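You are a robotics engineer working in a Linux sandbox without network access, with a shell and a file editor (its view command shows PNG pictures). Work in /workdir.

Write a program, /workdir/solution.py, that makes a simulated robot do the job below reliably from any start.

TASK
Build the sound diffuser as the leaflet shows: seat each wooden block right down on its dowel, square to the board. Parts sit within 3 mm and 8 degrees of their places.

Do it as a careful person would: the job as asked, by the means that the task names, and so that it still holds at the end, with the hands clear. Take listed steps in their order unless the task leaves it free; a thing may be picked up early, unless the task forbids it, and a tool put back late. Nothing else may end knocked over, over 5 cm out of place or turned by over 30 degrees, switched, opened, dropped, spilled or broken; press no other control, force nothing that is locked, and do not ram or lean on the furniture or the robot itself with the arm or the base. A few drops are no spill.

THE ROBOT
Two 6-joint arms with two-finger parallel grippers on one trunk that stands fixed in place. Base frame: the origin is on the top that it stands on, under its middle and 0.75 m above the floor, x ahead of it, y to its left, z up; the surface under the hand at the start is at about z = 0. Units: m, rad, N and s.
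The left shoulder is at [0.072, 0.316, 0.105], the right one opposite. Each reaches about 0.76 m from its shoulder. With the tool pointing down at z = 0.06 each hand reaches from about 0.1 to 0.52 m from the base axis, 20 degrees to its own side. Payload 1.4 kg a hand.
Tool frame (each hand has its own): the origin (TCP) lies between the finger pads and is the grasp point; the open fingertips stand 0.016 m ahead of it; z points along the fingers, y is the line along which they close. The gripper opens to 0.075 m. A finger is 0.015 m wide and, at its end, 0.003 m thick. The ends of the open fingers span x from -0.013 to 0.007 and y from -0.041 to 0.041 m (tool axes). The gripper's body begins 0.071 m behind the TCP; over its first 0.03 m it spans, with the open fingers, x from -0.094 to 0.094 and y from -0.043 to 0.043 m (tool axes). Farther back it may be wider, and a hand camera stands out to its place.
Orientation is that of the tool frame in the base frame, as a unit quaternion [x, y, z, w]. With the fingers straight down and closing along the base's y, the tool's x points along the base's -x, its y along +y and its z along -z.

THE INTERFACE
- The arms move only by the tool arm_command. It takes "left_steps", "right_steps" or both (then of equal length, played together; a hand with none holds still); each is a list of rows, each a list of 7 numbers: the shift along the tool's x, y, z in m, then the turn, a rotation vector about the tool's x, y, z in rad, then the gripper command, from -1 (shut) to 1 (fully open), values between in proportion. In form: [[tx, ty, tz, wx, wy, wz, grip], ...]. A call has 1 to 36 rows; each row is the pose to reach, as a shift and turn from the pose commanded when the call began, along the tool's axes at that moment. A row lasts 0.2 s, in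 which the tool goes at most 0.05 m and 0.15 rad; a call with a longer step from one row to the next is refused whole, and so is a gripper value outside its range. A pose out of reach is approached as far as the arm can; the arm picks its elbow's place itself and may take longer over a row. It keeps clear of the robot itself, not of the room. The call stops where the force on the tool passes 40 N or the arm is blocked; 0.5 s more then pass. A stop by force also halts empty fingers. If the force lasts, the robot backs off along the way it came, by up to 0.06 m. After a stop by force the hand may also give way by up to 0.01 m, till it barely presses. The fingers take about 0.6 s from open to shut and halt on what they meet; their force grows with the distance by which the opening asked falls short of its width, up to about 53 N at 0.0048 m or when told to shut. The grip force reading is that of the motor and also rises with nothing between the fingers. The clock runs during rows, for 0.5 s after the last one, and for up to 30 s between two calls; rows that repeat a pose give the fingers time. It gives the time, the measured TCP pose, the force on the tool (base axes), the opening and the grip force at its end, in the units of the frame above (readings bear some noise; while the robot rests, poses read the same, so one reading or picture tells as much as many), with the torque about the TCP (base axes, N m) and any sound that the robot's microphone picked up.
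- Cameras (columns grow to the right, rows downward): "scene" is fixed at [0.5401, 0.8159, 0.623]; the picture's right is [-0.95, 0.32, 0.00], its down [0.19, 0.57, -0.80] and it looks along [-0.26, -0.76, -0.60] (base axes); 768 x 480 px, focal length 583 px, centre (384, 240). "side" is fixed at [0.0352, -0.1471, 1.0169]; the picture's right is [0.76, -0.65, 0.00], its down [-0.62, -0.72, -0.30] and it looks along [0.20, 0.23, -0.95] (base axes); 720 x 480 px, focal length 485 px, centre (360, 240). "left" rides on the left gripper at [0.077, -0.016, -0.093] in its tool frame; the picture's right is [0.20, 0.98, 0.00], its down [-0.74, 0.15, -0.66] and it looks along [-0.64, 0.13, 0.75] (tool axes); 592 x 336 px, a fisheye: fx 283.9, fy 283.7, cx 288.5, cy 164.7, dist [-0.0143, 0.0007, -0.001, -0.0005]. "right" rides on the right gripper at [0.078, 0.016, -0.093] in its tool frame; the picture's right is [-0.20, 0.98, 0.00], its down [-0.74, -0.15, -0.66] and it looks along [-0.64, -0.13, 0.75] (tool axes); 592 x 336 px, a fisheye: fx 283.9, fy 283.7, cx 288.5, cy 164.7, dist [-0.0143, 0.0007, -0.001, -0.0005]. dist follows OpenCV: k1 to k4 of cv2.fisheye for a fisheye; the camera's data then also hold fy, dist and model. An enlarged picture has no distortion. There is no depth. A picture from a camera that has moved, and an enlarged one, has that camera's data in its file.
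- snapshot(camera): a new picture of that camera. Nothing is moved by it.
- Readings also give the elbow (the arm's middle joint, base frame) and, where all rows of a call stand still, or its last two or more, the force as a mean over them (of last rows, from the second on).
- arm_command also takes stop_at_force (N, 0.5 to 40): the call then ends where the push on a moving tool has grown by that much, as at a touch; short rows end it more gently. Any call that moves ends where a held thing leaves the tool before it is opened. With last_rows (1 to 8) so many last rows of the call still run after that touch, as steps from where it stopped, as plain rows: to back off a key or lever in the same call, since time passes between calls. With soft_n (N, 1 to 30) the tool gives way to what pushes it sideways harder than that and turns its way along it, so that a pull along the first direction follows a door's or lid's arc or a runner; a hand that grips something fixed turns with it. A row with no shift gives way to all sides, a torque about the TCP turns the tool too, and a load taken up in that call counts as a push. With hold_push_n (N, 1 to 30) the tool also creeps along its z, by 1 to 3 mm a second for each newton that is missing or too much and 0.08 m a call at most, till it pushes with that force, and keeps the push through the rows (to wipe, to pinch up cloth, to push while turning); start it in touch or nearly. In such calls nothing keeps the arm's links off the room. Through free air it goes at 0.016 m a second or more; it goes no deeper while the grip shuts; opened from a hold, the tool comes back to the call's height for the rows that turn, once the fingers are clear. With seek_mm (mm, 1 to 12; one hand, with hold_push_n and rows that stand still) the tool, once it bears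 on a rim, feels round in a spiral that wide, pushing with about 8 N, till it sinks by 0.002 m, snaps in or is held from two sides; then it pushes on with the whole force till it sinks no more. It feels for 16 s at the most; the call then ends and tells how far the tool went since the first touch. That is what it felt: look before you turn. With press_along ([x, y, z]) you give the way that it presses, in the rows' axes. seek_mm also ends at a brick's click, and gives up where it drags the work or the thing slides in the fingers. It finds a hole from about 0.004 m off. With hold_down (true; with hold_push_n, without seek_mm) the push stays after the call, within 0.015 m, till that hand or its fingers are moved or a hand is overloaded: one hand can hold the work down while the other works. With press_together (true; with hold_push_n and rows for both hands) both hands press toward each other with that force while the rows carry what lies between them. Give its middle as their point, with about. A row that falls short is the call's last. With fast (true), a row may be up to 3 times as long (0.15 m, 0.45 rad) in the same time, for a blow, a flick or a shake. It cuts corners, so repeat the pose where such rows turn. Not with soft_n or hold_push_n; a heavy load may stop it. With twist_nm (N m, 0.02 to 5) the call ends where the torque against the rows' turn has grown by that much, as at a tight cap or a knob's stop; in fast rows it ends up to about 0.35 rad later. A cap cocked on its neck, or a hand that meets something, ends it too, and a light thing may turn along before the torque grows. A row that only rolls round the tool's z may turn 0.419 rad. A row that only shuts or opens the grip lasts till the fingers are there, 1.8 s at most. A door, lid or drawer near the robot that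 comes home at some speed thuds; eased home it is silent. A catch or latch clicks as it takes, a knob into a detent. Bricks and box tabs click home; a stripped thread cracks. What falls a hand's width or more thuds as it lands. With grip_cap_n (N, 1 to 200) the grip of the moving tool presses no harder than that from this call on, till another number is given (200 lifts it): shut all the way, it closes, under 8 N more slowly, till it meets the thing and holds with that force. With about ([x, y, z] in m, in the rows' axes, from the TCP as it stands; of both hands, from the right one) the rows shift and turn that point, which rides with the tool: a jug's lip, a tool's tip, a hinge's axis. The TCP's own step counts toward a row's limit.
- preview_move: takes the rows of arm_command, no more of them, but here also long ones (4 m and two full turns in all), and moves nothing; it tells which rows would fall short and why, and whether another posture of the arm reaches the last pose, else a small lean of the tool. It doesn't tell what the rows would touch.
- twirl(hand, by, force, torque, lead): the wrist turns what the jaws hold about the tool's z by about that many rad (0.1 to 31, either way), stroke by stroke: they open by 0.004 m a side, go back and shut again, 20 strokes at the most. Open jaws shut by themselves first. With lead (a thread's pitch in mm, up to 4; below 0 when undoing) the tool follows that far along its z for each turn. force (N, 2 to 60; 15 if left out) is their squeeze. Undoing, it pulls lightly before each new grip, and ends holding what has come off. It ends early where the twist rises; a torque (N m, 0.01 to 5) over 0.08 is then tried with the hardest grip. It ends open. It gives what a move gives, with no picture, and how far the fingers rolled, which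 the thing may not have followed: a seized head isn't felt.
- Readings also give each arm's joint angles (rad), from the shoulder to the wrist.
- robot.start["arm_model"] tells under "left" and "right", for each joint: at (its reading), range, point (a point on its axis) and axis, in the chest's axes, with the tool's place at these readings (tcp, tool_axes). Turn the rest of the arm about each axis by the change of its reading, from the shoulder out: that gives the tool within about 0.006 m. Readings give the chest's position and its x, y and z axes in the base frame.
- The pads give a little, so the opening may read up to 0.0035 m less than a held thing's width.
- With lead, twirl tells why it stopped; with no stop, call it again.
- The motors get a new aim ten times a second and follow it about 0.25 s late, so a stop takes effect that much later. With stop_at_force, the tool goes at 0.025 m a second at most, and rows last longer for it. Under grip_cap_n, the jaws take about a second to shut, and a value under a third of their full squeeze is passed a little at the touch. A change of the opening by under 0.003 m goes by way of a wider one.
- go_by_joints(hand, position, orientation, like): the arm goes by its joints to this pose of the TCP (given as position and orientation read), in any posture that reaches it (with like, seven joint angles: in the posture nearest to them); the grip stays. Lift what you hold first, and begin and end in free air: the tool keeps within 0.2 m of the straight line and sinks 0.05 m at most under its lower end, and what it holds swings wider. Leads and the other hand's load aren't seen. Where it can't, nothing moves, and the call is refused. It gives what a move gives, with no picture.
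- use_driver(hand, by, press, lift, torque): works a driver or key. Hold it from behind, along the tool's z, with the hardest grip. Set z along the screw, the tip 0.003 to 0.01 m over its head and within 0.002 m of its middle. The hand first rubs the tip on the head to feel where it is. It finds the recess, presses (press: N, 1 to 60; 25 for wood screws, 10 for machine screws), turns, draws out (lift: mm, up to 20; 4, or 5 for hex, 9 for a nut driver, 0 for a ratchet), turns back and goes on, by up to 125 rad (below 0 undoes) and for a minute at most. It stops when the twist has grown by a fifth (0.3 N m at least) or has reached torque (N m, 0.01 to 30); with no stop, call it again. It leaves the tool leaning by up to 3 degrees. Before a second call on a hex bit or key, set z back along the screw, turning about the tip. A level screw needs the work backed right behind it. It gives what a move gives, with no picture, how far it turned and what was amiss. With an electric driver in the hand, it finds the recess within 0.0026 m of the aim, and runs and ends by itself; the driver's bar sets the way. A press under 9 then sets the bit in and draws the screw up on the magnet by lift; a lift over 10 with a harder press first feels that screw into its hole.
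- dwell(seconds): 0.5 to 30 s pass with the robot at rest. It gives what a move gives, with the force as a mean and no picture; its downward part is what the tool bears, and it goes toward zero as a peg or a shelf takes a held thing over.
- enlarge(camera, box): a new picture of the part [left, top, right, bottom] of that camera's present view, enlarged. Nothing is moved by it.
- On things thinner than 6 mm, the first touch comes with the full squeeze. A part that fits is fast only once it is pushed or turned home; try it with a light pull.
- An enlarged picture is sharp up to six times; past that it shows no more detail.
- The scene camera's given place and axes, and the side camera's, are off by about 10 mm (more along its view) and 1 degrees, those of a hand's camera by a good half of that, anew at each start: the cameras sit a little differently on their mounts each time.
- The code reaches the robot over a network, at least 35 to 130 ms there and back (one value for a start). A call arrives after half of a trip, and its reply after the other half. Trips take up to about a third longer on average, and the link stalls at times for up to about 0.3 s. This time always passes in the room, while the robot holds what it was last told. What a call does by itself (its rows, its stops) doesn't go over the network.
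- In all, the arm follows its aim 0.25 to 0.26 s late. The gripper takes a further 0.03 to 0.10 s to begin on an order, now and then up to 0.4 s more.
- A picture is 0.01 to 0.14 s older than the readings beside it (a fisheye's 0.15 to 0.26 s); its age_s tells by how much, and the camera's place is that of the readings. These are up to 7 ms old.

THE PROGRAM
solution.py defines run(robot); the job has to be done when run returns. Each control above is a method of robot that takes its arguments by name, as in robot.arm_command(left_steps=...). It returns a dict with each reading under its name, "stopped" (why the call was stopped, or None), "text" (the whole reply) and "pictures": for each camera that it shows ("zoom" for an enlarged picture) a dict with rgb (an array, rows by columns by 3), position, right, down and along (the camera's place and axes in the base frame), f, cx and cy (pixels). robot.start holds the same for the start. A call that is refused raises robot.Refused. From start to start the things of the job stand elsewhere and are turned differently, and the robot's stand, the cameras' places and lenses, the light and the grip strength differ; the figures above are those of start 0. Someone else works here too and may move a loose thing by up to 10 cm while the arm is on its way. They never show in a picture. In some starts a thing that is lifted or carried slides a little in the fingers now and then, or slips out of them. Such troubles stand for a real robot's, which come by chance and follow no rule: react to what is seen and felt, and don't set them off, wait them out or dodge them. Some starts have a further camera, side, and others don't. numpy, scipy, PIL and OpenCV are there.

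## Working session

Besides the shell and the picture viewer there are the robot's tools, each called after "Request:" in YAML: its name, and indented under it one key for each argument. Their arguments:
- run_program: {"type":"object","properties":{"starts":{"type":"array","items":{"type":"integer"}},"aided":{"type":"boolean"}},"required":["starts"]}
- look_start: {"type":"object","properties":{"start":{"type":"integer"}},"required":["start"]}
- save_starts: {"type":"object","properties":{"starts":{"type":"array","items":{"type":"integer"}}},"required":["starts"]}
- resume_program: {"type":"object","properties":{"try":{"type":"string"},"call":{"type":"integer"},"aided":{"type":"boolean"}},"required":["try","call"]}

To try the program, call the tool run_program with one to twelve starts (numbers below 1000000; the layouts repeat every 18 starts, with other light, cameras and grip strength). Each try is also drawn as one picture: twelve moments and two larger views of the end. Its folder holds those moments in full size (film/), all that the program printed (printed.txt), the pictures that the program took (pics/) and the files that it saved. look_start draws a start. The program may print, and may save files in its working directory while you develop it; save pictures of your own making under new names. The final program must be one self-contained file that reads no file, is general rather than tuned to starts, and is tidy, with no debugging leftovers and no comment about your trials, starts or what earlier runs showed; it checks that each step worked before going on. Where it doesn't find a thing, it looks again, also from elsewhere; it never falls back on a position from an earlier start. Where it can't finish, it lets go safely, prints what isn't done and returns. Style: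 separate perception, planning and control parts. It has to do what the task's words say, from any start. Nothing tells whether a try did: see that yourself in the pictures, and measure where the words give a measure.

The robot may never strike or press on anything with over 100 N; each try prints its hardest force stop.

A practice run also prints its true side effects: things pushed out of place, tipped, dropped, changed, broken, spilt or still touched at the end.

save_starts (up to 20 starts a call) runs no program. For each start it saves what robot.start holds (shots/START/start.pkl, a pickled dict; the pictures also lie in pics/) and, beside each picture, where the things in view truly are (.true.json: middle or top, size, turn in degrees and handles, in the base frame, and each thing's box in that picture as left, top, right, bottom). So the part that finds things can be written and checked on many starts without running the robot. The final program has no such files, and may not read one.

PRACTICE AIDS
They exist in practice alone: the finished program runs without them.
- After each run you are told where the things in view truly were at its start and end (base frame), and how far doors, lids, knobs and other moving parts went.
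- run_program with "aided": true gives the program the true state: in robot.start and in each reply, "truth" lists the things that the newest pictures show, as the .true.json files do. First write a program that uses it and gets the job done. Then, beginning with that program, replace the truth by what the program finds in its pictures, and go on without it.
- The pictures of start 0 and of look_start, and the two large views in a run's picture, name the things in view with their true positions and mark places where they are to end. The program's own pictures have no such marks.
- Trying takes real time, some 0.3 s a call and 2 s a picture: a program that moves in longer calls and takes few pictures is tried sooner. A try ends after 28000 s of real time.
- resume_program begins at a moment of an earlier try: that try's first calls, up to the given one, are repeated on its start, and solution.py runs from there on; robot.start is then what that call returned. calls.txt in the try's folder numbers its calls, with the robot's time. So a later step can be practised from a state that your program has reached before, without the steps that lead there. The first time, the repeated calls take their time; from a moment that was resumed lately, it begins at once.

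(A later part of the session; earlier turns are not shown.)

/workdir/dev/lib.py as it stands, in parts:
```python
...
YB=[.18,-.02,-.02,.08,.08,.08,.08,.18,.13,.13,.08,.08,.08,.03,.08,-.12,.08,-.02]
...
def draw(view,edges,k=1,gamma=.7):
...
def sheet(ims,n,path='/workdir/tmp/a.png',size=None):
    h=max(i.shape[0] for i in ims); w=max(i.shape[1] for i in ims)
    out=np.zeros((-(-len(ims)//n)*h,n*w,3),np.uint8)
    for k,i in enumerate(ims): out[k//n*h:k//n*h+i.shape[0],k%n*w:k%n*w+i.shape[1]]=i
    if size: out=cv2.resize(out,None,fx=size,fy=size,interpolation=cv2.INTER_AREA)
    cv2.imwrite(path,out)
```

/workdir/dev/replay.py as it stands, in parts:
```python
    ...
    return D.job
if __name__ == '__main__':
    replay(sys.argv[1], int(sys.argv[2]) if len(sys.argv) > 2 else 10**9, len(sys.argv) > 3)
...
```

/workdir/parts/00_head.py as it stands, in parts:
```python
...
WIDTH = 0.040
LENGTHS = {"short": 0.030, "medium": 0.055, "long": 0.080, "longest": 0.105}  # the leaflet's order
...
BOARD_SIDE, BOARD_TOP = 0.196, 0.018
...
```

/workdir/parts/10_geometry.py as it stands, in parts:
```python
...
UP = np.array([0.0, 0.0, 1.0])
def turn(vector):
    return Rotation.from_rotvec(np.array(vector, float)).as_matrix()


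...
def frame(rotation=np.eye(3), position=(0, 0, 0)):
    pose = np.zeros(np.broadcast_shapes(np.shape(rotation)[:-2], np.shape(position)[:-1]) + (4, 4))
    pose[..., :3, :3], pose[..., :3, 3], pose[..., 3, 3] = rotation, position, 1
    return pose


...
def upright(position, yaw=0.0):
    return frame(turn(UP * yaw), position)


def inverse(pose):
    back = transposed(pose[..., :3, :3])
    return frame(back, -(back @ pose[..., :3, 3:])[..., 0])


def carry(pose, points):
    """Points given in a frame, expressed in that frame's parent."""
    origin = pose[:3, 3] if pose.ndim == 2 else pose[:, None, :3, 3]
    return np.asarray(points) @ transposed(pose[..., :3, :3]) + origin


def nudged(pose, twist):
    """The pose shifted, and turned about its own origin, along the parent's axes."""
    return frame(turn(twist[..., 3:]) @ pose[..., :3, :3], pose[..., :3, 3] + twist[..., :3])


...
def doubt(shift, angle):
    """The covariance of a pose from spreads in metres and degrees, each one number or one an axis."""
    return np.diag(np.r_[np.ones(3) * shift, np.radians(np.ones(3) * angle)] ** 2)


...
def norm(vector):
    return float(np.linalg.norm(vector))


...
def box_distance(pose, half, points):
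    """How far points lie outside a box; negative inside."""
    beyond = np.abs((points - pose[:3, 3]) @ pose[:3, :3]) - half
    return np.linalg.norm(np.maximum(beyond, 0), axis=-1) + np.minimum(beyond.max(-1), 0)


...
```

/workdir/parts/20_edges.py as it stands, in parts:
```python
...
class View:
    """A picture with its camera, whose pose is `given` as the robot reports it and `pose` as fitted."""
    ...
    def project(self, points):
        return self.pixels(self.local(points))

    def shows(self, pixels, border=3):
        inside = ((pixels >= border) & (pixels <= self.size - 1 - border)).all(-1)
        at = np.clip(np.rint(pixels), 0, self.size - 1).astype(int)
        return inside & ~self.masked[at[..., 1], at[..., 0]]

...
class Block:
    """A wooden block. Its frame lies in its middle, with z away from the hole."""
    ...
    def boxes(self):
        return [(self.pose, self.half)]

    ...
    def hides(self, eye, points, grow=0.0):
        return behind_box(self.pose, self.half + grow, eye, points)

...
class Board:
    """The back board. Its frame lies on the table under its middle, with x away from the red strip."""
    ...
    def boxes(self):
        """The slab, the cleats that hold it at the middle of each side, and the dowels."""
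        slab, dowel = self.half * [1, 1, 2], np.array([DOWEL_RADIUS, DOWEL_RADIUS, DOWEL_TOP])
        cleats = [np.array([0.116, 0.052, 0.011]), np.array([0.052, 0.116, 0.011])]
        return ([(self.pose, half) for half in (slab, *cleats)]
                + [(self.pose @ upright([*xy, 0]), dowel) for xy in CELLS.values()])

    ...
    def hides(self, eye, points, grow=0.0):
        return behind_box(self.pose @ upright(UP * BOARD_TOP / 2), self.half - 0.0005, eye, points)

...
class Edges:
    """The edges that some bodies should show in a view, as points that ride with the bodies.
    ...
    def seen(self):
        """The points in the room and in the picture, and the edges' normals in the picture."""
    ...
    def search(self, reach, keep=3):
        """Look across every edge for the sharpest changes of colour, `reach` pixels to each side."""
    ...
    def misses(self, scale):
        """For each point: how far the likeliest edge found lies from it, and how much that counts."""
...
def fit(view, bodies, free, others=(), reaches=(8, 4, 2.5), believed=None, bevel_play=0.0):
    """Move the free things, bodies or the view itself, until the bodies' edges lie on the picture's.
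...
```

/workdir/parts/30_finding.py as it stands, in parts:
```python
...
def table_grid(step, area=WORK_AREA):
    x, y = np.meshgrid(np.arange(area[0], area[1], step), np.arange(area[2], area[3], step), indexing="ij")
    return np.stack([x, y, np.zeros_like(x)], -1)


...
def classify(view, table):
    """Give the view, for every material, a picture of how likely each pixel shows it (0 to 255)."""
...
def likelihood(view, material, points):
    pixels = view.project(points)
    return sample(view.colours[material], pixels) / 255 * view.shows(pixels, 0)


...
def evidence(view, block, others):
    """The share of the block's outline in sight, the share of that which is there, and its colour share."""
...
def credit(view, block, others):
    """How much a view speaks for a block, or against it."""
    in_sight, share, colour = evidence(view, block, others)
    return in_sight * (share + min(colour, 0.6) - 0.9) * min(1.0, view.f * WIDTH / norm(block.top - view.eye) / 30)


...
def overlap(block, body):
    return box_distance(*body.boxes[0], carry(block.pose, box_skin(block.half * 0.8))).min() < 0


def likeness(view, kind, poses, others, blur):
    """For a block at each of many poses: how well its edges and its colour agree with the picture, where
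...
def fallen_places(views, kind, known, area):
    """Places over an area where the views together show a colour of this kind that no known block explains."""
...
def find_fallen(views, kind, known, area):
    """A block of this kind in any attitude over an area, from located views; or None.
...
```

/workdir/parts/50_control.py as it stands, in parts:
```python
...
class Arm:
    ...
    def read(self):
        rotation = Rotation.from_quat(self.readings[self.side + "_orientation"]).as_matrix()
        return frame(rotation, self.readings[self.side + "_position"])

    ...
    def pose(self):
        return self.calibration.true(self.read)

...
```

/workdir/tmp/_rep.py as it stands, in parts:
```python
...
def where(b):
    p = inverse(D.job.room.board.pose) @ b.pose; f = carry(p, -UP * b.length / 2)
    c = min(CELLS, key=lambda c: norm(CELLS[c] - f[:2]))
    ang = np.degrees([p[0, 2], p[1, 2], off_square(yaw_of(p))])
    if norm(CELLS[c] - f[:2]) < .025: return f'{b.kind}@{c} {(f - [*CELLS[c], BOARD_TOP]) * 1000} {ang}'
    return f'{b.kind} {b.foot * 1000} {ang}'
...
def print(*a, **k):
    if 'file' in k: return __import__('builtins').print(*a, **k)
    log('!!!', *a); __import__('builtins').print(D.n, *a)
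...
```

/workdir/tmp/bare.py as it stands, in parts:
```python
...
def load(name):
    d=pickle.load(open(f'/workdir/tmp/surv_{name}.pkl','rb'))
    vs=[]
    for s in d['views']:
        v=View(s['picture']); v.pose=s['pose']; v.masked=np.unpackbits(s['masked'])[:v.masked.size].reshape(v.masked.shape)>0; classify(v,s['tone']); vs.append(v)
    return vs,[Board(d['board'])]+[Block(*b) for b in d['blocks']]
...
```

```bash
cd /workdir; sed -n 200,347p parts/20_edges.py; cat parts/10_geometry.py
```

```text
        parts += [np.array([[[x, y, BOARD_TOP]], [[0, 1, 0]], [[out, 0, 0]]])
                  for x, out in ((x0, -1), (x1, 1)) for y in np.linspace(y0 + 0.004, y1 - 0.004, 9)]
        parts += [np.array([[[x, y, BOARD_TOP]], [[1, 0, 0]], [[0, out, 0]]])
                  for y, out in ((y0, -1), (y1, 1)) for x in np.linspace(x0 + 0.003, x1 - 0.003, 3)]
        parts += [self.dowel_outline(place, eye) for place in CELLS.values()]
        edges = np.concatenate(parts, axis=1)
        hidden = np.zeros(edges.shape[1], bool)
        for place in CELLS.values():
            other = np.linalg.norm(edges[0, :, :2] - place, axis=1) > 2 * DOWEL_RADIUS
            half = np.array([DOWEL_RADIUS, DOWEL_RADIUS, DOWEL_TOP / 2]) + 0.0005
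            hidden |= other & behind_box(upright([*place, DOWEL_TOP / 2]), half, eye, edges[0])
        return edges[:, ~hidden]

    @staticmethod
    def dowel_outline(place, eye):
        toward = eye - [*place, DOWEL_TOP]
        rise = np.arctan2(toward[2], norm(toward[:2]))
        angles = np.arctan2(toward[1], toward[0]) + np.radians([90, 90, -90, -90, 150, 180, 210, -30, 0, 30])
        out = np.column_stack([np.cos(angles), np.sin(angles), np.zeros(10)])
        shoulder = DOWEL_TOP - DOWEL_CHAMFER
        heights = np.array([shoulder - 0.002, shoulder - 0.007] * 2 + [shoulder] * 6)
        points = [*place, 0] + DOWEL_RADIUS * out + np.outer(heights, UP)
        if rise < np.pi / 4:
            points[4:7] += DOWEL_CHAMFER * (UP - out[4:7])
        tangents = np.cross(UP, out)
        tangents[:4] = UP
        if rise > 1.2:
            points[:4, 2], tangents[:4] = shoulder, np.cross(UP, out[:4])
        out[7:] = 0
        return np.stack([points, tangents, out])

    def hides(self, eye, points, grow=0.0):
        return behind_box(self.pose @ upright(UP * BOARD_TOP / 2), self.half - 0.0005, eye, points)

    def seat(self, cell, length):
        """The pose of a block of this length that sits right down on the cell's dowel."""
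        return self.pose @ upright([*CELLS[cell], BOARD_TOP + length / 2])


class Edges:
    """The edges that some bodies should show in a view, as points that ride with the bodies.

    An edge between two faces may show up to `bevel_play` higher, as it does where a top lies in shadow.
    """

    def __init__(self, view, bodies, others=(), spacing=6.0, bevel_play=0.0):
        self.view, self.bodies, self.bevel_play = view, list(bodies), bevel_play
        parts, owners = [np.zeros((3, 0, 3))], [np.zeros(0, int)]
        for index, body in enumerate(self.bodies):
            parts.append(body.outline(carry(inverse(body.pose), view.eye), spacing / view.f))
            owners.append(np.full(parts[-1].shape[1], index))
        self.parts, self.owner = np.concatenate(parts, axis=1), np.concatenate(owners)
        self.total = np.bincount(self.owner, minlength=len(self.bodies))
        points = self.placed()[0]
        keep = view.shows(view.project(points))
        for index, body in enumerate(self.bodies + list(others)):
            keep &= ~(body.hides(view.eye, points, 0.0007) & (self.owner != index))
        self.parts, self.owner = self.parts[:, keep], self.owner[keep]

    def placed(self):
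        poses = np.array([body.pose for body in self.bodies]).reshape(-1, 4, 4)[self.owner]
        parts = np.einsum("nij,knj->kni", poses[:, :3, :3], self.parts)
        parts[0] += poses[:, :3, 3]
        return parts

    def seen(self):
        """The points in the room and in the picture, and the edges' normals in the picture."""
        points, tangents, outward = self.placed()
        pixels = self.view.project(points)
        along = unit(self.view.project(points + 1e-4 * tangents) - pixels)
        normals = along[:, ::-1] * [1, -1]
        flip = ((self.view.project(points + 1e-4 * outward) - pixels) * normals).sum(1) < 0
        return points, pixels, np.where(flip[:, None], -normals, normals)

    def search(self, reach, keep=3):
        """Look across every edge for the sharpest changes of colour, `reach` pixels to each side."""
        points, pixels, self.normals = self.seen()
        play = (self.slopes(points) @ UP * self.bevel_play * ~self.parts[2].any(1))[:, None]
        self.play = np.minimum(play, 0), np.maximum(play, 0)
        offsets = np.arange(-reach - 2, reach + 2.01, 0.5)
        line = pixels[:, None] + offsets[:, None] * self.normals[:, None]
        along = self.normals[:, None, ::-1] * [1, -1]
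        profile = sum(sample(self.view.smooth, line + k * along) for k in (-1.5, 0, 1.5)) / 3
        step = np.linalg.norm(profile[:, 2:] - profile[:, :-2], axis=-1)
        level = np.linalg.norm(profile[:, 1:-1], axis=-1)
        before, here, after = step[:, :-2], step[:, 1:-1], step[:, 2:]
        strength = here / (2.0 + 0.022 * level[:, 1:-1])
        strength *= (here >= before) & (here > after) & (strength > 1) & (np.abs(offsets[2:-2]) <= reach)
        strength *= here > 0.6 * cv2.dilate(here, np.ones((1, 11), np.uint8))
        place = offsets[2:-2] + 0.25 * (before - after) / np.minimum(before - 2 * here + after, -1e-6)
        best = np.argsort(-strength, axis=1)[:, :keep]
        self.found = np.take_along_axis(place, best, 1) + (pixels * self.normals).sum(1)[:, None]
        self.strength = np.take_along_axis(strength, best, 1)

    def misses(self, scale):
        """For each point: how far the likeliest edge found lies from it, and how much that counts."""
        points = self.placed()[0]
        gaps = self.found - (self.view.project(points) * self.normals).sum(1)[:, None]
        gaps -= np.clip(gaps, *self.play)
        weights = np.minimum(self.strength / 3, 1) / (1 + (gaps / scale) ** 2) ** 2
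        rows, best = np.arange(len(gaps)), weights.argmax(1)
        return points, gaps[rows, best], weights[rows, best]

    def slopes(self, points):
        """Pixels across the edge for each metre that a point moves."""
        moved = self.view.project(points + 1e-5 * np.eye(3)[:, None]) - self.view.project(points)
        return (moved * self.normals).sum(2).T / 1e-5

    def support(self, body=None, tolerance=1.3):
        """How many points were looked for, and the share of them with an edge where it should be."""
        mine = np.ones(len(self.owner), bool) if body is None else self.owner == self.bodies.index(body)
        if not mine.any():
            return 0, 0.0
        _, gaps, weights = self.misses(tolerance)
        return int(mine.sum()), float(((np.abs(gaps) < tolerance) & (weights > 0))[mine].mean())


def fit(view, bodies, free, others=(), reaches=(8, 4, 2.5), believed=None, bevel_play=0.0):
    """Move the free things, bodies or the view itself, until the bodies' edges lie on the picture's.

    `free` maps each such thing to the covariance about its present pose, or for the view about the
    `believed` one. Returns the edges at the end, with `doubts`, the covariances that remain.
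    """
    things = list(free)
    believed = np.array([believed if thing is view and believed is not None else thing.pose for thing in things])
    system = stiffness = block_diag(*[np.linalg.inv(free[thing]) for thing in things])
    for reach in reaches:
        edges = Edges(view, bodies, others, bevel_play=bevel_play)
        if not len(edges.owner):
            break
        edges.search(reach)
        for scale in np.maximum(reach * np.array([0.8, 0.6, 0.45, 0.35, 0.3]), 0.8):
            points, gaps, weights = edges.misses(scale)
            slopes = edges.slopes(points)
            columns = []
            for thing in things:
                sign = -1.0 if thing is view else (edges.owner == edges.bodies.index(thing))[:, None]
                columns.append(sign * np.hstack([slopes, np.cross(points - thing.pose[:3, 3], slopes)]))
            jacobian = np.hstack(columns)
            weighted = jacobian.T * (weights / (0.7 + 0.25 * scale) ** 2)
            drift = twist_between(believed, np.array([thing.pose for thing in things])).ravel()
            system = weighted @ jacobian + stiffness
            step = np.linalg.solve(system, weighted @ gaps - stiffness @ drift)
            for thing, twist in zip(things, step.reshape(-1, 6)):
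                thing.pose = nudged(thing.pose, twist)
    remaining = np.linalg.inv(system)
    edges.doubts = {thing: remaining[6 * k:6 * k + 6, 6 * k:6 * k + 6] for k, thing in enumerate(things)}
    return edges


# ======================================================================================
# Geometry. Most of these take one pose or an array of poses.
# ======================================================================================

UP = np.array([0.0, 0.0, 1.0])


def turn(vector):
    return Rotation.from_rotvec(np.array(vector, float)).as_matrix()


def turn_of(matrix):
    return Rotation.from_matrix(np.array(matrix[..., :3, :3])).as_rotvec()


def transposed(matrix):
    return np.swapaxes(matrix, -1, -2)


def frame(rotation=np.eye(3), position=(0, 0, 0)):
    pose = np.zeros(np.broadcast_shapes(np.shape(rotation)[:-2], np.shape(position)[:-1]) + (4, 4))
    pose[..., :3, :3], pose[..., :3, 3], pose[..., 3, 3] = rotation, position, 1
    return pose


def frame_of(axes, position):
    """A pose from three axes that are given to a few digits only."""
    u, _, v = np.linalg.svd(np.column_stack(axes))
    return frame(u @ v, position)


def upright(position, yaw=0.0):
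    return frame(turn(UP * yaw), position)


def inverse(pose):
    back = transposed(pose[..., :3, :3])
    return frame(back, -(back @ pose[..., :3, 3:])[..., 0])


def carry(pose, points):
    """Points given in a frame, expressed in that frame's parent."""
    origin = pose[:3, 3] if pose.ndim == 2 else pose[:, None, :3, 3]
    return np.asarray(points) @ transposed(pose[..., :3, :3]) + origin


def nudged(pose, twist):
    """The pose shifted, and turned about its own origin, along the parent's axes."""
    return frame(turn(twist[..., 3:]) @ pose[..., :3, :3], pose[..., :3, 3] + twist[..., :3])


def shifted(pose, shift):
    return frame(pose[..., :3, :3], pose[..., :3, 3] + shift)


def twist_between(start, end):
    rotation = end[..., :3, :3] @ transposed(start[..., :3, :3])
    return np.concatenate([end[..., :3, 3] - start[..., :3, 3], turn_of(rotation)], -1)


def between(start, end, shares):
    """Poses along the straight way from one pose to another."""
    return nudged(start, np.outer(shares, twist_between(start, end)))


def lever(offset):
    """What a twist about one point of a body comes to about a point this far from it."""
    matrix = np.eye(6)
    matrix[:3, 3:] = np.cross(np.eye(3), offset).T
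    return matrix


def doubt(shift, angle):
    """The covariance of a pose from spreads in metres and degrees, each one number or one an axis."""
    return np.diag(np.r_[np.ones(3) * shift, np.radians(np.ones(3) * angle)] ** 2)


def unit(vectors):
    return vectors / np.maximum(np.linalg.norm(vectors, axis=-1, keepdims=True), 1e-12)


def norm(vector):
    return float(np.linalg.norm(vector))


def yaw_of(pose):
    return float(np.arctan2(pose[1, 0], pose[0, 0]))


def lean_of(pose):
    return float(np.arccos(np.clip(pose[2, 2], -1, 1)))


def off_square(angle):
    """An angle's distance from the nearest quarter turn."""
    return (angle + np.pi / 4) % (np.pi / 2) - np.pi / 4


def box_distance(pose, half, points):
    """How far points lie outside a box; negative inside."""
    beyond = np.abs((points - pose[:3, 3]) @ pose[:3, :3]) - half
    return np.linalg.norm(np.maximum(beyond, 0), axis=-1) + np.minimum(beyond.max(-1), 0)


def box_skin(half):
    """Points on a box's edges and faces."""
    counts = [int(np.ceil(size / 0.0101)) + 1 for size in half]
    points = np.array(list(itertools.product(*[np.linspace(-1, 1, count) for count in counts])))
    return points[np.abs(points).max(1) > 0.999] * half


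def box_corners(half):
    return np.array(list(itertools.product((-1, 1), repeat=3))) * half


def behind_box(pose, half, eye, points):
    """Which points the box hides from the eye."""
    start = (eye - pose[:3, 3]) @ pose[:3, :3]
    rays = (points - eye) @ pose[:3, :3]
    rays = np.where(np.abs(rays) < 1e-9, 1e-9, rays)
    near, far = (-half - start) / rays, (half - start) / rays
    enter, leave = np.minimum(near, far).max(-1), np.maximum(near, far).min(-1)
    return (enter < leave) & (enter < 1) & (leave > 0)
```

```bash
cd /workdir; cat > tmp/mkfall.py <<'E'
exec(open('/workdir/dev/lib.py').read())
import re
out=[]
for run in sorted({os.path.dirname(f) for f in glob.glob('runs/*/fallen*.pkl')}):
    n=int(run.split('start')[1]); i=n%18
    tb=upright([.32 if i==13 else .37,YB[i],0])
    try: start,rec=pickle.load(open(run+'/rec.pkl','rb')); truths=[r.get('truth') for _,_,r in rec]; del rec,start
    except Exception as e: truths=None; print(run,e)
    for f in sorted(glob.glob(run+'/fallen*.pkl'),key=lambda f:int(re.findall(r'(\d+)\.pkl',f)[0])):
        d=pickle.load(open(f,'rb')); k=int(re.findall(r'(\d+)\.pkl',f)[0])
        T=d['board']@inverse(tb)
        ts=list(d['truth'])
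        if truths:
            for tr in truths[max(k-9,0):k][::-1]: ts+=[t for t in tr or [] if t['name'].startswith(d['kind']+' w')]
        c=[]
        for t in ts:
            p=carry(T,np.array(t['centre']))
            if any(norm(b[:3,3]-p)<.015 for _,b in d['blocks']) or any(norm(p-q[0])<.004 for q in c): continue
            c.append((p,t['yaw'],t.get('tilt',0)))
        out.append((f,d['kind'],c,d['found'],d['area'],len(d['views'])))
        a=d['area']
        print(f[5:],d['kind'],len(d['views']),[(np.round(p*1000).astype(int).tolist(),t,bool(a[0]<p[0]<a[1] and a[2]<p[1]<a[3])) for p,y,t in c],'found',None if d['found'] is None else round(1000*min([norm(d['found'][:3,3]-p) for p,_,_ in c]+[.999])))
pickle.dump(out,open('tmp/fall.pkl','wb'))
E
python3 tmp/mkfall.py | cut -c1-170
```

```text
013_start23/fallen213.pkl medium 5 [([385, 240, 20], 90, True)] found None
013_start23/fallen239.pkl medium 5 [([385, 240, 20], 90, True)] found 2
013_start23/fallen386.pkl long 5 [([484, 192, 53], 26, True)] found 3
013_start23/fallen475.pkl long 5 [([312, 260, 20], 90, True)] found 1
013_start23/fallen663.pkl longest 5 [([259, 348, 53], 0, False)] found None
013_start24/fallen143.pkl short 5 [([270, 132, 33], 0, True)] found 0
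013_start24/fallen309.pkl long 5 [([441, 204, 48], 39, True), ([399, 240, 43], 12, True)] found 1
013_start24/fallen352.pkl long 5 [([399, 240, 43], 12, True)] found 1
013_start24/fallen389.pkl long 5 [([428, 252, 20], 90, True)] found 1
013_start24/fallen437.pkl long 5 [([429, 23, 46], 102, True)] found 1
013_start24/fallen630.pkl longest 5 [([491, -1, 26], 97, True)] found 1
013_start30/fallen099.pkl short 5 [([136, -123, 15], 0, True)] found 2
013_start30/fallen396.pkl long 5 [([370, 205, 44], 36, True)] found 1
013_start30/fallen520.pkl long 5 [([395, 55, 62], 37, True)] found 2
013_start30/fallen629.pkl longest 5 [([428, -87, 53], 0, True)] found None
013_start30/fallen725.pkl longest 4 [([312, -383, 20], 90, True)] found None
013_start30/fallen738.pkl longest 6 [([312, -383, 20], 90, True)] found None
013_start30/fallen755.pkl longest 5 [([312, -383, 20], 90, True)] found 2
013_start32/fallen160.pkl short 5 [([257, -127, 15], 0, True)] found 1
013_start32/fallen308.pkl long 5 [([339, 338, 20], 90, True)] found 1
013_start32/fallen511.pkl long 5 [] found None
013_start32/fallen525.pkl long 8 [] found None
013_start32/fallen542.pkl long 5 [] found None
013_start32/fallen556.pkl long 8 [] found None
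013_start32/fallen729.pkl longest 5 [([501, -29, 27], 90, True)] found 1
014_start30/fallen190.pkl medium 5 [([388, 338, 20], 90, True)] found 1
014_start30/fallen296.pkl medium 5 [([155, 48, 20], 90, False)] found None
014_start30/fallen309.pkl medium 8 [([155, 48, 20], 90, False)] found None
014_start30/fallen323.pkl medium 5 [([155, 48, 20], 90, True)] found 1
014_start30/fallen435.pkl longest 5 [([399, 400, 53], 0, False)] found None
014_start30/fallen464.pkl long 5 [([471, 247, 20], 90, True)] found 0
014_start30/fallen535.pkl long 5 [] found None
014_start30/fallen550.pkl long 8 [] found None
014_start30/fallen568.pkl long 5 [] found None
014_start30/fallen582.pkl long 8 [] found None
014_start30/fallen649.pkl long 5 [] found None
014_start30/fallen665.pkl long 8 [] found None
014_start30/fallen679.pkl long 5 [] found None
014_start30/fallen692.pkl long 8 [] found None
014_start30/fallen723.pkl long 5 [([343, -124, 20], 90, False)] found 1
014_start30/fallen794.pkl long 5 [] found None
014_start30/fallen807.pkl long 8 [] found None
014_start30/fallen824.pkl long 5 [] found None
014_start30/fallen839.pkl long 8 [] found None
014_start30/fallen897.pkl longest 5 [([485, 251, 20], 90, True)] found None
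014_start30/fallen910.pkl longest 8 [([485, 251, 20], 90, True)] found 1
014_start30/fallen1067.pkl longest 5 [([179, -25, 20], 90, False)] found None
014_start30/fallen1079.pkl longest 8 [([179, -25, 20], 90, False)] found None
014_start30/fallen1095.pkl longest 5 [([179, -25, 20], 90, True)] found 1
014_start31/fallen186.pkl longest 5 [([432, 253, 53], 0, True)] found None
014_start31/fallen218.pkl short 5 [([138, 213, 20], 90, True)] found None
014_start31/fallen246.pkl longest 5 [([301, 332, 53], 0, False)] found None
014_start31/fallen383.pkl longest 3 [([301, 332, 53], 0, False)] found None
014_start31/fallen447.pkl longest 5 [([432, 253, 53], 0, False)] found None
014_start31/fallen619.pkl long 5 [([301, 196, 20], 90, True)] found 1
014_start31/fallen699.pkl longest 5 [([301, 332, 53], 0, False)] found None
014_start31/fallen811.pkl long 5 [([181, 328, 20], 90, False)] found None
014_start31/fallen827.pkl long 8 [([181, 328, 20], 90, False)] found None
014_start31/fallen847.pkl long 5 [([181, 328, 20], 90, False)] found None
014_start31/fallen861.pkl long 8 [([181, 328, 20], 90, False)] found None
014_start31/fallen879.pkl long 5 [([181, 328, 20], 90, True)] found 12
014_start31/fallen1038.pkl longest 4 [([433, 254, 53], 0, True), ([488, 215, 20], 90, True)] found 18
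014_start31/fallen1051.pkl longest 7 [([488, 215, 20], 90, True)] found 2
014_start32/fallen223.pkl medium 5 [([486, 508, 20], 90, False)] found 10
014_start32/fallen451.pkl medium 5 [([486, 508, 20], 90, False)] found None
014_start32/fallen462.pkl medium 8 [([486, 508, 20], 90, False)] found None
014_start32/fallen478.pkl medium 5 [([486, 508, 20], 90, False)] found None
014_start32/fallen493.pkl medium 8 [([486, 508, 20], 90, False)] found None
014_start32/fallen621.pkl medium 5 [([486, 508, 20], 90, True)] found 2
014_start32/fallen748.pkl long 5 [([292, 325, 20], 90, True)] found 0
014_start32/fallen875.pkl long 3 [] found None
014_start32/fallen891.pkl long 5 [] found None
014_start32/fallen909.pkl long 3 [] found None
014_start32/fallen923.pkl long 6 [] found None
014_start32/fallen955.pkl long 5 [([366, -52, 25], 97, True)] found 1
014_start34/fallen237.pkl medium 3 [([179, 349, 20], 90, True)] found 2
014_start34/fallen416.pkl long 4 [([320, -129, 20], 90, True)] found 2
014_start34/fallen442.pkl long 4 [([328, -135, 20], 90, True)] found 10
014_start34/fallen546.pkl longest 4 [([387, 331, 20], 90, True)] found 5
014_start36/fallen192.pkl short 4 [([411, 305, 25], 90, True)] found 103
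014_start36/fallen211.pkl short 4 [([411, 305, 25], 90, True)] found None
014_start36/fallen282.pkl long 4 [([421, 365, 20], 90, True)] found 0
014_start36/fallen408.pkl long 2 [] found None
014_start36/fallen423.pkl long 5 [] found None
014_start36/fallen437.pkl long 2 [] found None
014_start36/fallen452.pkl long 5 [] found None
014_start36/fallen480.pkl medium 4 [([421, 337, 20], 90, True)] found 0
014_start36/fallen561.pkl medium 4 [([346, 337, 20], 90, True)] found 1
014_start36/fallen729.pkl long 4 [([426, 53, 29], 93, True)] found 1
014_start36/fallen877.pkl longest 4 [([512, 239, 58], 37, True)] found 3
014_start37/fallen135.pkl short 5 [([335, -103, 38], 90, True)] found 0
014_start37/fallen267.pkl medium 2 [([355, 141, 20], 90, False)] found None
014_start37/fallen283.pkl medium 5 [] found None
014_start37/fallen300.pkl medium 3 [] found None
014_start37/fallen313.pkl medium 6 [([355, 141, 20], 90, False)] found None
014_start37/fallen334.pkl medium 5 [([355, 141, 20], 90, True)] found 4
014_start37/fallen442.pkl long 5 [([413, 69, 38], 90, True)] found 0
014_start37/fallen590.pkl longest 5 [([465, -248, 20], 90, False)] found None
014_start37/fallen627.pkl longest 5 [([465, -248, 20], 90, True)] found 0
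014_start37/fallen781.pkl long 5 [([168, 17, 20], 90, True)] found 0
014_start37/fallen969.pkl longest 5 [] found None
014_start37/fallen983.pkl longest 7 [] found None
014_start37/fallen1001.pkl longest 4 [] found None
014_start37/fallen1015.pkl longest 7 [] found None
016_start50/fallen429.pkl longest 5 [([432, 339, 20], 90, False)] found 1
016_start50/fallen531.pkl longest 5 [([196, -90, 20], 90, True)] found 1
022_start38/fallen141.pkl short 4 [([435, 54, 33], 0, True)] found 8
022_start45/fallen092.pkl longest 5 [([521, 418, 53], 0, True)] found 2
022_start45/fallen141.pkl short 5 [([257, 312, 20], 90, True)] found 1
022_start45/fallen342.pkl long 5 [([211, 150, 20], 90, True)] found 1
022_start45/fallen459.pkl long 5 [([232, 127, 25], 97, True)] found 0
022_start45/fallen563.pkl longest 5 [([506, 209, 56], 20, True)] found 0
022_start45/fallen674.pkl longest 5 [([191, 71, 53], 0, True)] found None
022_start46/fallen208.pkl medium 4 [([397, 289, 20], 90, True)] found 1
022_start46/fallen358.pkl long 4 [([325, 251, 20], 90, True)] found 0
022_start46/fallen471.pkl long 4 [([352, -111, 20], 90, True), ([331, -176, 40], 0, False)] found 0
022_start46/fallen594.pkl longest 4 [([488, -28, 25], 90, True)] found 1
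022_start48/fallen198.pkl medium 4 [([409, 340, 20], 90, True)] found 2
022_start48/fallen343.pkl long 4 [([512, 292, 20], 90, False)] found 7
022_start53/fallen138.pkl short 5 [([262, 149, 20], 90, True)] found None
022_start53/fallen171.pkl short 5 [([262, 149, 20], 90, True)] found None
022_start53/fallen200.pkl short 5 [([262, 149, 20], 90, True)] found None
022_start53/fallen229.pkl short 5 [([262, 149, 20], 90, True)] found None
022_start53/fallen258.pkl short 5 [([262, 149, 20], 90, True)] found 1
022_start68/fallen148.pkl short 5 [([241, 187, 20], 90, True)] found None
022_start68/fallen161.pkl short 8 [([241, 187, 20], 90, True)] found 0
022_start68/fallen359.pkl long 5 [([391, 283, 20], 90, True)] found 0
022_start68/fallen483.pkl long 5 [([411, -32, 26], 90, True)] found 1
022_start68/fallen592.pkl long 5 [([235, -116, 20], 90, True)] found 1
022_start68/fallen656.pkl longest 5 [([407, 357, 53], 0, False)] found None
022_start68/fallen692.pkl longest 5 [([407, 357, 53], 0, True)] found 1
```

```bash
cd /workdir; cat > tmp/fe.py <<'E'
exec(open('/workdir/dev/lib.py').read())
CASES=pickle.load(open('/workdir/tmp/fall.pkl','rb'))
def load(f):
    d=pickle.load(open(f,'rb')); views=[]
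    for s in d['views']:
        v=View(s['picture']); v.pose=s['pose']; v.masked=np.unpackbits(s['masked'])[:v.masked.size].reshape(v.masked.shape)>0
        classify(v,s['tone']); views.append(v)
    known=[Board(d['board'])]+[Block(k,p) for k,p in d['blocks']]
    return d,views,known
def crops(views,b,known,p,size=70):
    ims=[]
    for v in views:
        c=v.project(p[None])[0]
        k=300/ (v.f*.13/norm(p-v.eye))
        e=[]
        if b is not None:
            e=Edges(v,[b],known,spacing=3)
            if len(e.owner): e.search(3)
        im=draw(v,e,k=1) if False else (255*(v.rgb[...,::-1]/255)**.7).astype(np.uint8)
        im[v.masked]=im[v.masked]*.7+np.array([50,0,0])
        M=np.array([[k,0,150-k*c[0]],[0,k,150-k*c[1]]]); o=cv2.warpAffine(im,M,(300,300),flags=cv2.INTER_CUBIC)
        if b is not None and len(e.owner):
            _,g,w=e.misses(1.5)
            for q,ok in zip(e.seen()[1],(abs(g)<1.5)&(w>0)): cv2.circle(o,tuple(np.rint((q-c)*k+150).astype(int).tolist()),1,(0,255,0) if ok else (255,0,255),-1)
        ims.append(o)
    return (ims+[np.zeros((300,300,3),np.uint8)]*8)[:6]
def case(name): return next(c for c in CASES if name in c[0])
E
cat > tmp/fe1.py <<'E'
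exec(open('/workdir/tmp/fe.py').read())
ims=[]
for name in sys.argv[1:]:
    f,kind,c,found,area,_=case(name); d,views,known=load(f)
    pl=fallen_places(views,kind,known,area)
    print(name,c[0][0],[(len(p),p.mean(0)) for p in pl])
    b=find_fallen(views,kind,known,area)
    ims+=crops(views,b,known,c[0][0])
sheet(ims,6)
E
python3 tmp/fe1.py 53/fallen138 68/fallen148 31/fallen218 36/fallen211 48/fallen343
```

```text
53/fallen138 [0.262 0.149 0.02 ] [(350, array([0.279, 0.181, 0.108])), (195, array([0.258, 0.18 , 0.143])), (332, array([0.216, 0.203, 0.091]))]
68/fallen148 [0.241 0.187 0.02 ] [(215, array([0.301, 0.225, 0.041])), (178, array([0.276, 0.201, 0.129])), (81, array([0.316, 0.226, 0.011]))]
31/fallen218 [0.138 0.213 0.02 ] [(339, array([0.113, 0.126, 0.036])), (316, array([0.103, 0.139, 0.13 ])), (185, array([0.117, 0.14 , 0.077]))]
36/fallen211 [0.411 0.305 0.025] [(178, array([0.532, 0.321, 0.06 ])), (111, array([0.553, 0.321, 0.02 ])), (169, array([0.508, 0.227, 0.045]))]
48/fallen343 [0.512 0.292 0.02 ] [(78, array([0.512, 0.263, 0.026])), (20, array([0.488, 0.264, 0.065])), (76, array([0.543, 0.044, 0.065]))]
```

View /workdir/tmp/a.png

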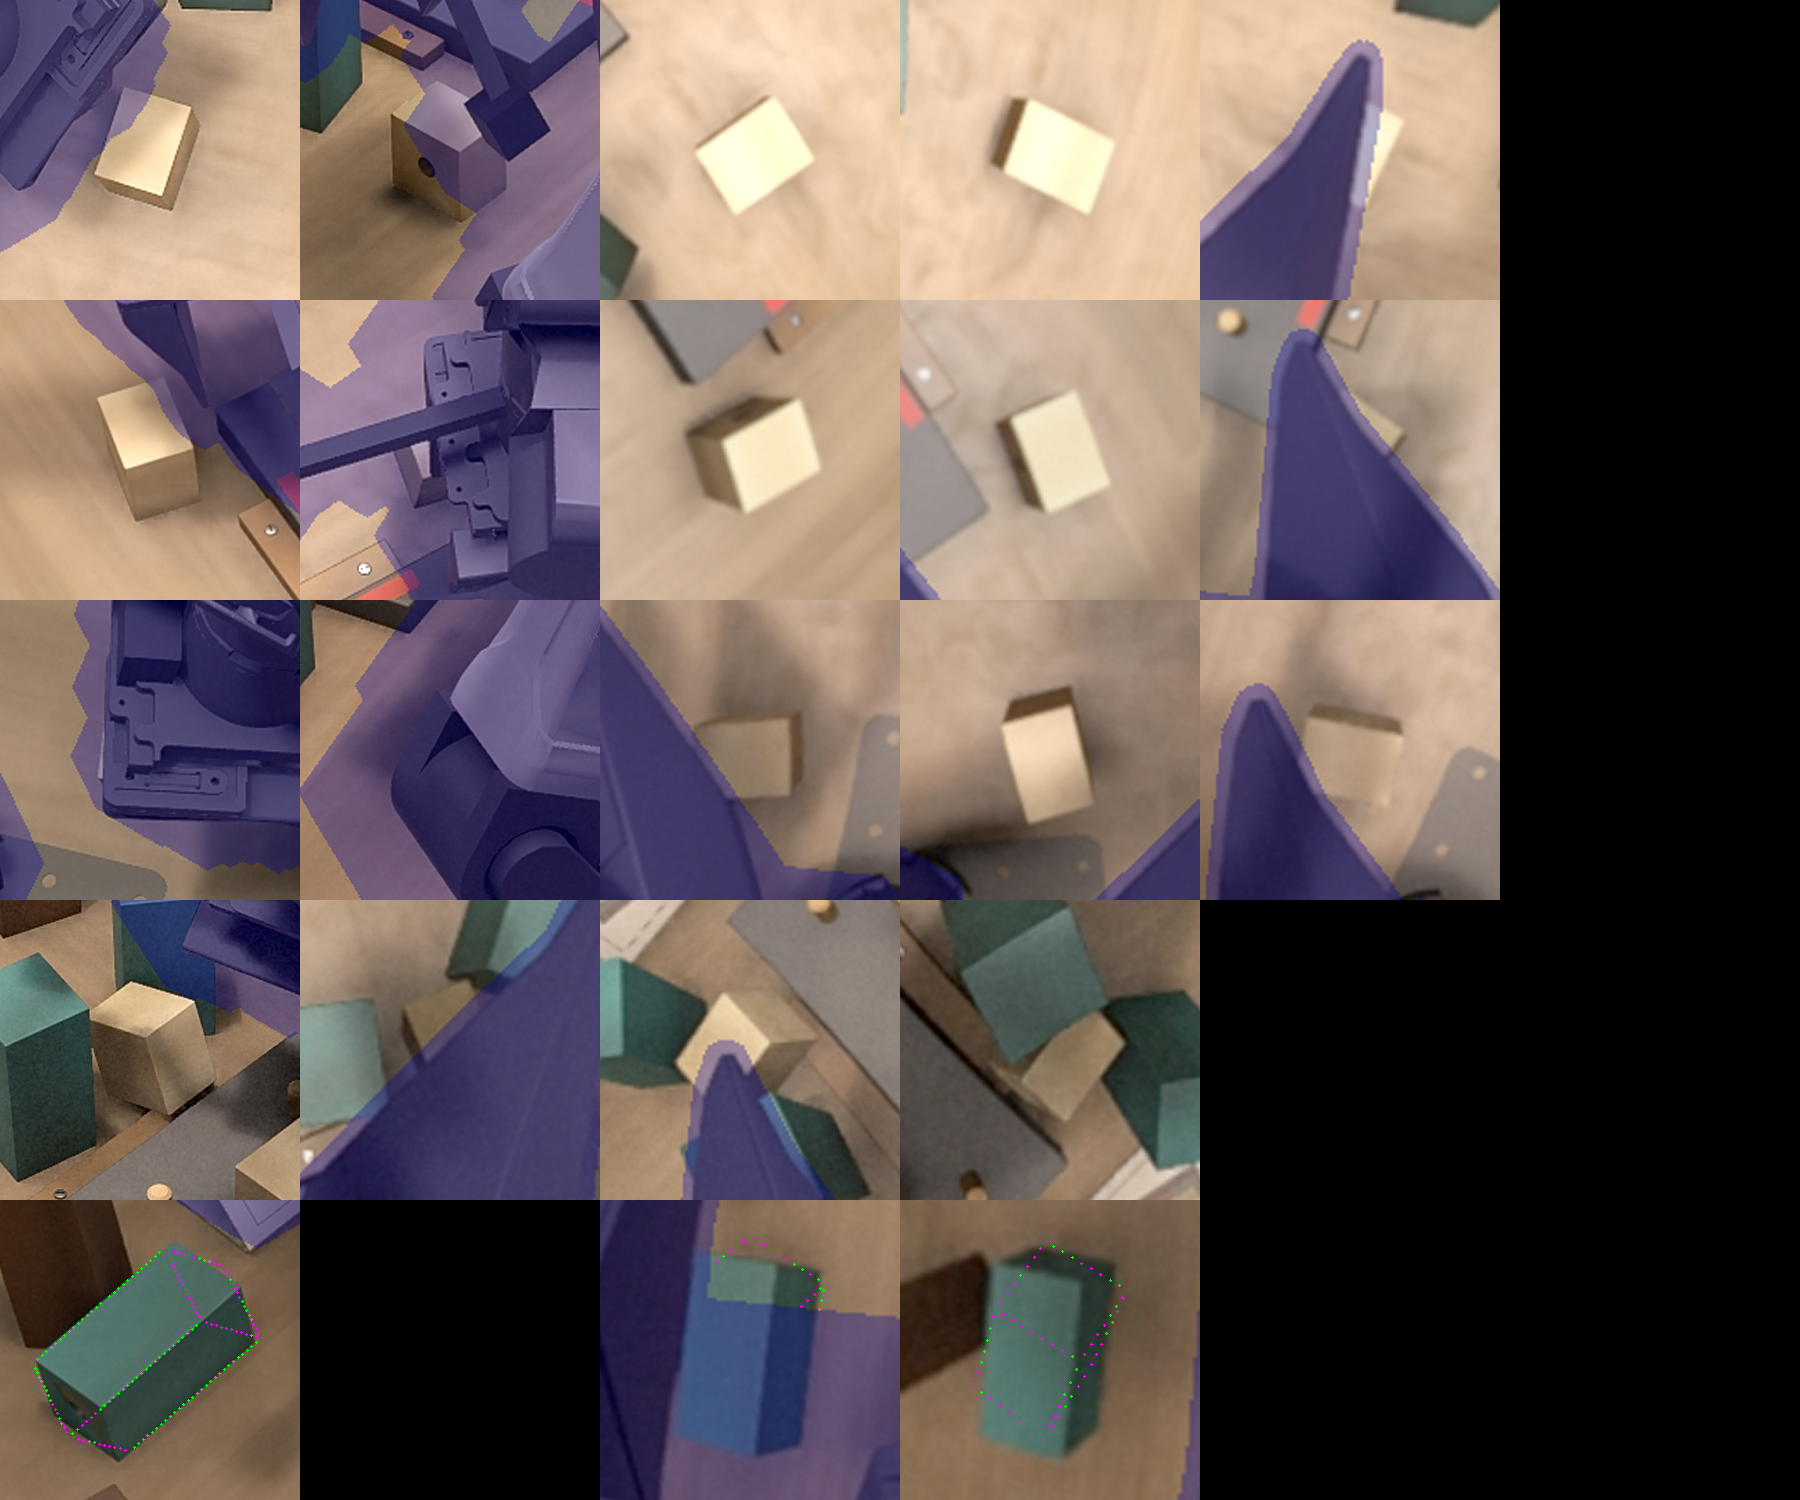

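```bash
cd /workdir; cat > tmp/fe2.py <<'E'
exec(open('/workdir/tmp/fe.py').read())
def colour_votes(views, kind, known, grid):
    votes, counts = np.zeros(grid.shape[:-1]), np.ones(grid.shape[:-1])
    for view in views:
        clear = view.shows(view.project(grid))
        for body in known:
            beyond = 2.0 if getattr(body, "kind", None) == kind else 1.0
            clear[clear] = ~body.hides(view.eye, view.eye + beyond * (grid[clear] - view.eye))
        votes += clear * likelihood(view, kind, grid)
        counts += clear
    return ndimage.uniform_filter(votes / counts, 3)
def swarms(views, kind, known, area, chance):
    length = LENGTHS[kind]
    grid = table_grid(0.008, area)[:, :, None] + np.outer(np.arange(0.004, BOARD_TOP + length + WIDTH, 0.008), UP)
    votes = colour_votes(views, kind, known, grid)
    low = votes[:, :, 1:5].max(2)
    places = grid[:, :, 0][low > 0.12]
    if len(places):
        places = chance.choice(places, 9000, p=low[low > 0.12] / low[low > 0.12].sum()) + chance.uniform(-0.004, 0.004, (9000, 3))
        lying = chance.random(9000) < 0.7
        places[:, 2] = np.where(lying, WIDTH, length) / 2 + BOARD_TOP * (box_distance(*known[0].boxes[0], places) < 0)
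        yield frame(turn(np.outer(chance.uniform(0, np.pi, 9000), UP)) @ turn(np.outer(lying, [0, np.pi / 2, 0])), places), np.array([.6, .6, 0, 0, 0, 25])
    for _ in range(3):
        if votes.max() < 0.2: break
        near = np.linalg.norm(grid - grid.reshape(-1, 3)[votes.argmax()], axis=3) < 0.02 + length / 2
        places = grid[near & (votes > 0.7 * votes.max())]
        votes[near] = 0
        yield frame(Rotation.from_quat(chance.normal(size=(6000, 4))).as_matrix(), chance.choice(places, 6000)), np.repeat([0.6, 25], 3)
def cands(views, kind, known, area):
    chance = np.random.default_rng(0); out=[]
    for poses, freedom in swarms(views, kind, known, area, chance):
        for blur, kept in ((0.006, 150), (0.005, 80), (0.004, 40), (0.003, 20), (0.002, 10), (0.0015, 1)):
            lo, hi = poses[:, :2, 3].min(0) - .15, poses[:, :2, 3].max(0) + .15
            others = [b for b in known[1:] if (b.pose[:2, 3] > lo).all() and (b.pose[:2, 3] < hi).all()]
            scores = sum(likeness(view, kind, poses, others, blur) for view in views)
            best = poses[np.argsort(-scores)[:kept]]
            poses = nudged(np.repeat(best, 2400 // kept, 0), chance.normal(size=(2400, 6)) * blur * freedom)
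        block = Block(kind, best[0])
        block.doubt, block.way_up = doubt(0.002, 3), 0.0
        for view in views:
            block.doubt = fit(view, [block], {block: block.doubt}, known, (4, 2.5)).doubts[block] + doubt(0.0004, 0.4)
        out.append(dict(flat=freedom[2]==0, pose=block.pose, raw=best[0], like=scores.max(), like2=float(sum(likeness(view, kind, block.pose[None], others, .0015) for view in views)[0]),
                        credits=[credit(view, block, known) for view in views], ev=[evidence(view, block, known) for view in views], overlap=any(overlap(block, body) for body in known)))
    return out
if __name__=='__main__':
    k=int(sys.argv[1]); res={}
    for f,kind,c,found,area,_ in CASES[k::2]:
        d,views,known=load(f); t=time.process_time()
        res[f]=cands(views,kind,known,area),time.process_time()-t
    pickle.dump(res,open(f'tmp/cands{k}.pkl','wb'))
E
export OMP_NUM_THREADS=1 OPENBLAS_NUM_THREADS=1; time (python3 tmp/fe2.py 0 & python3 tmp/fe2.py 1; wait)
```

```text
real	9m4.860s
user	17m42.528s
sys	0m2.708s
```

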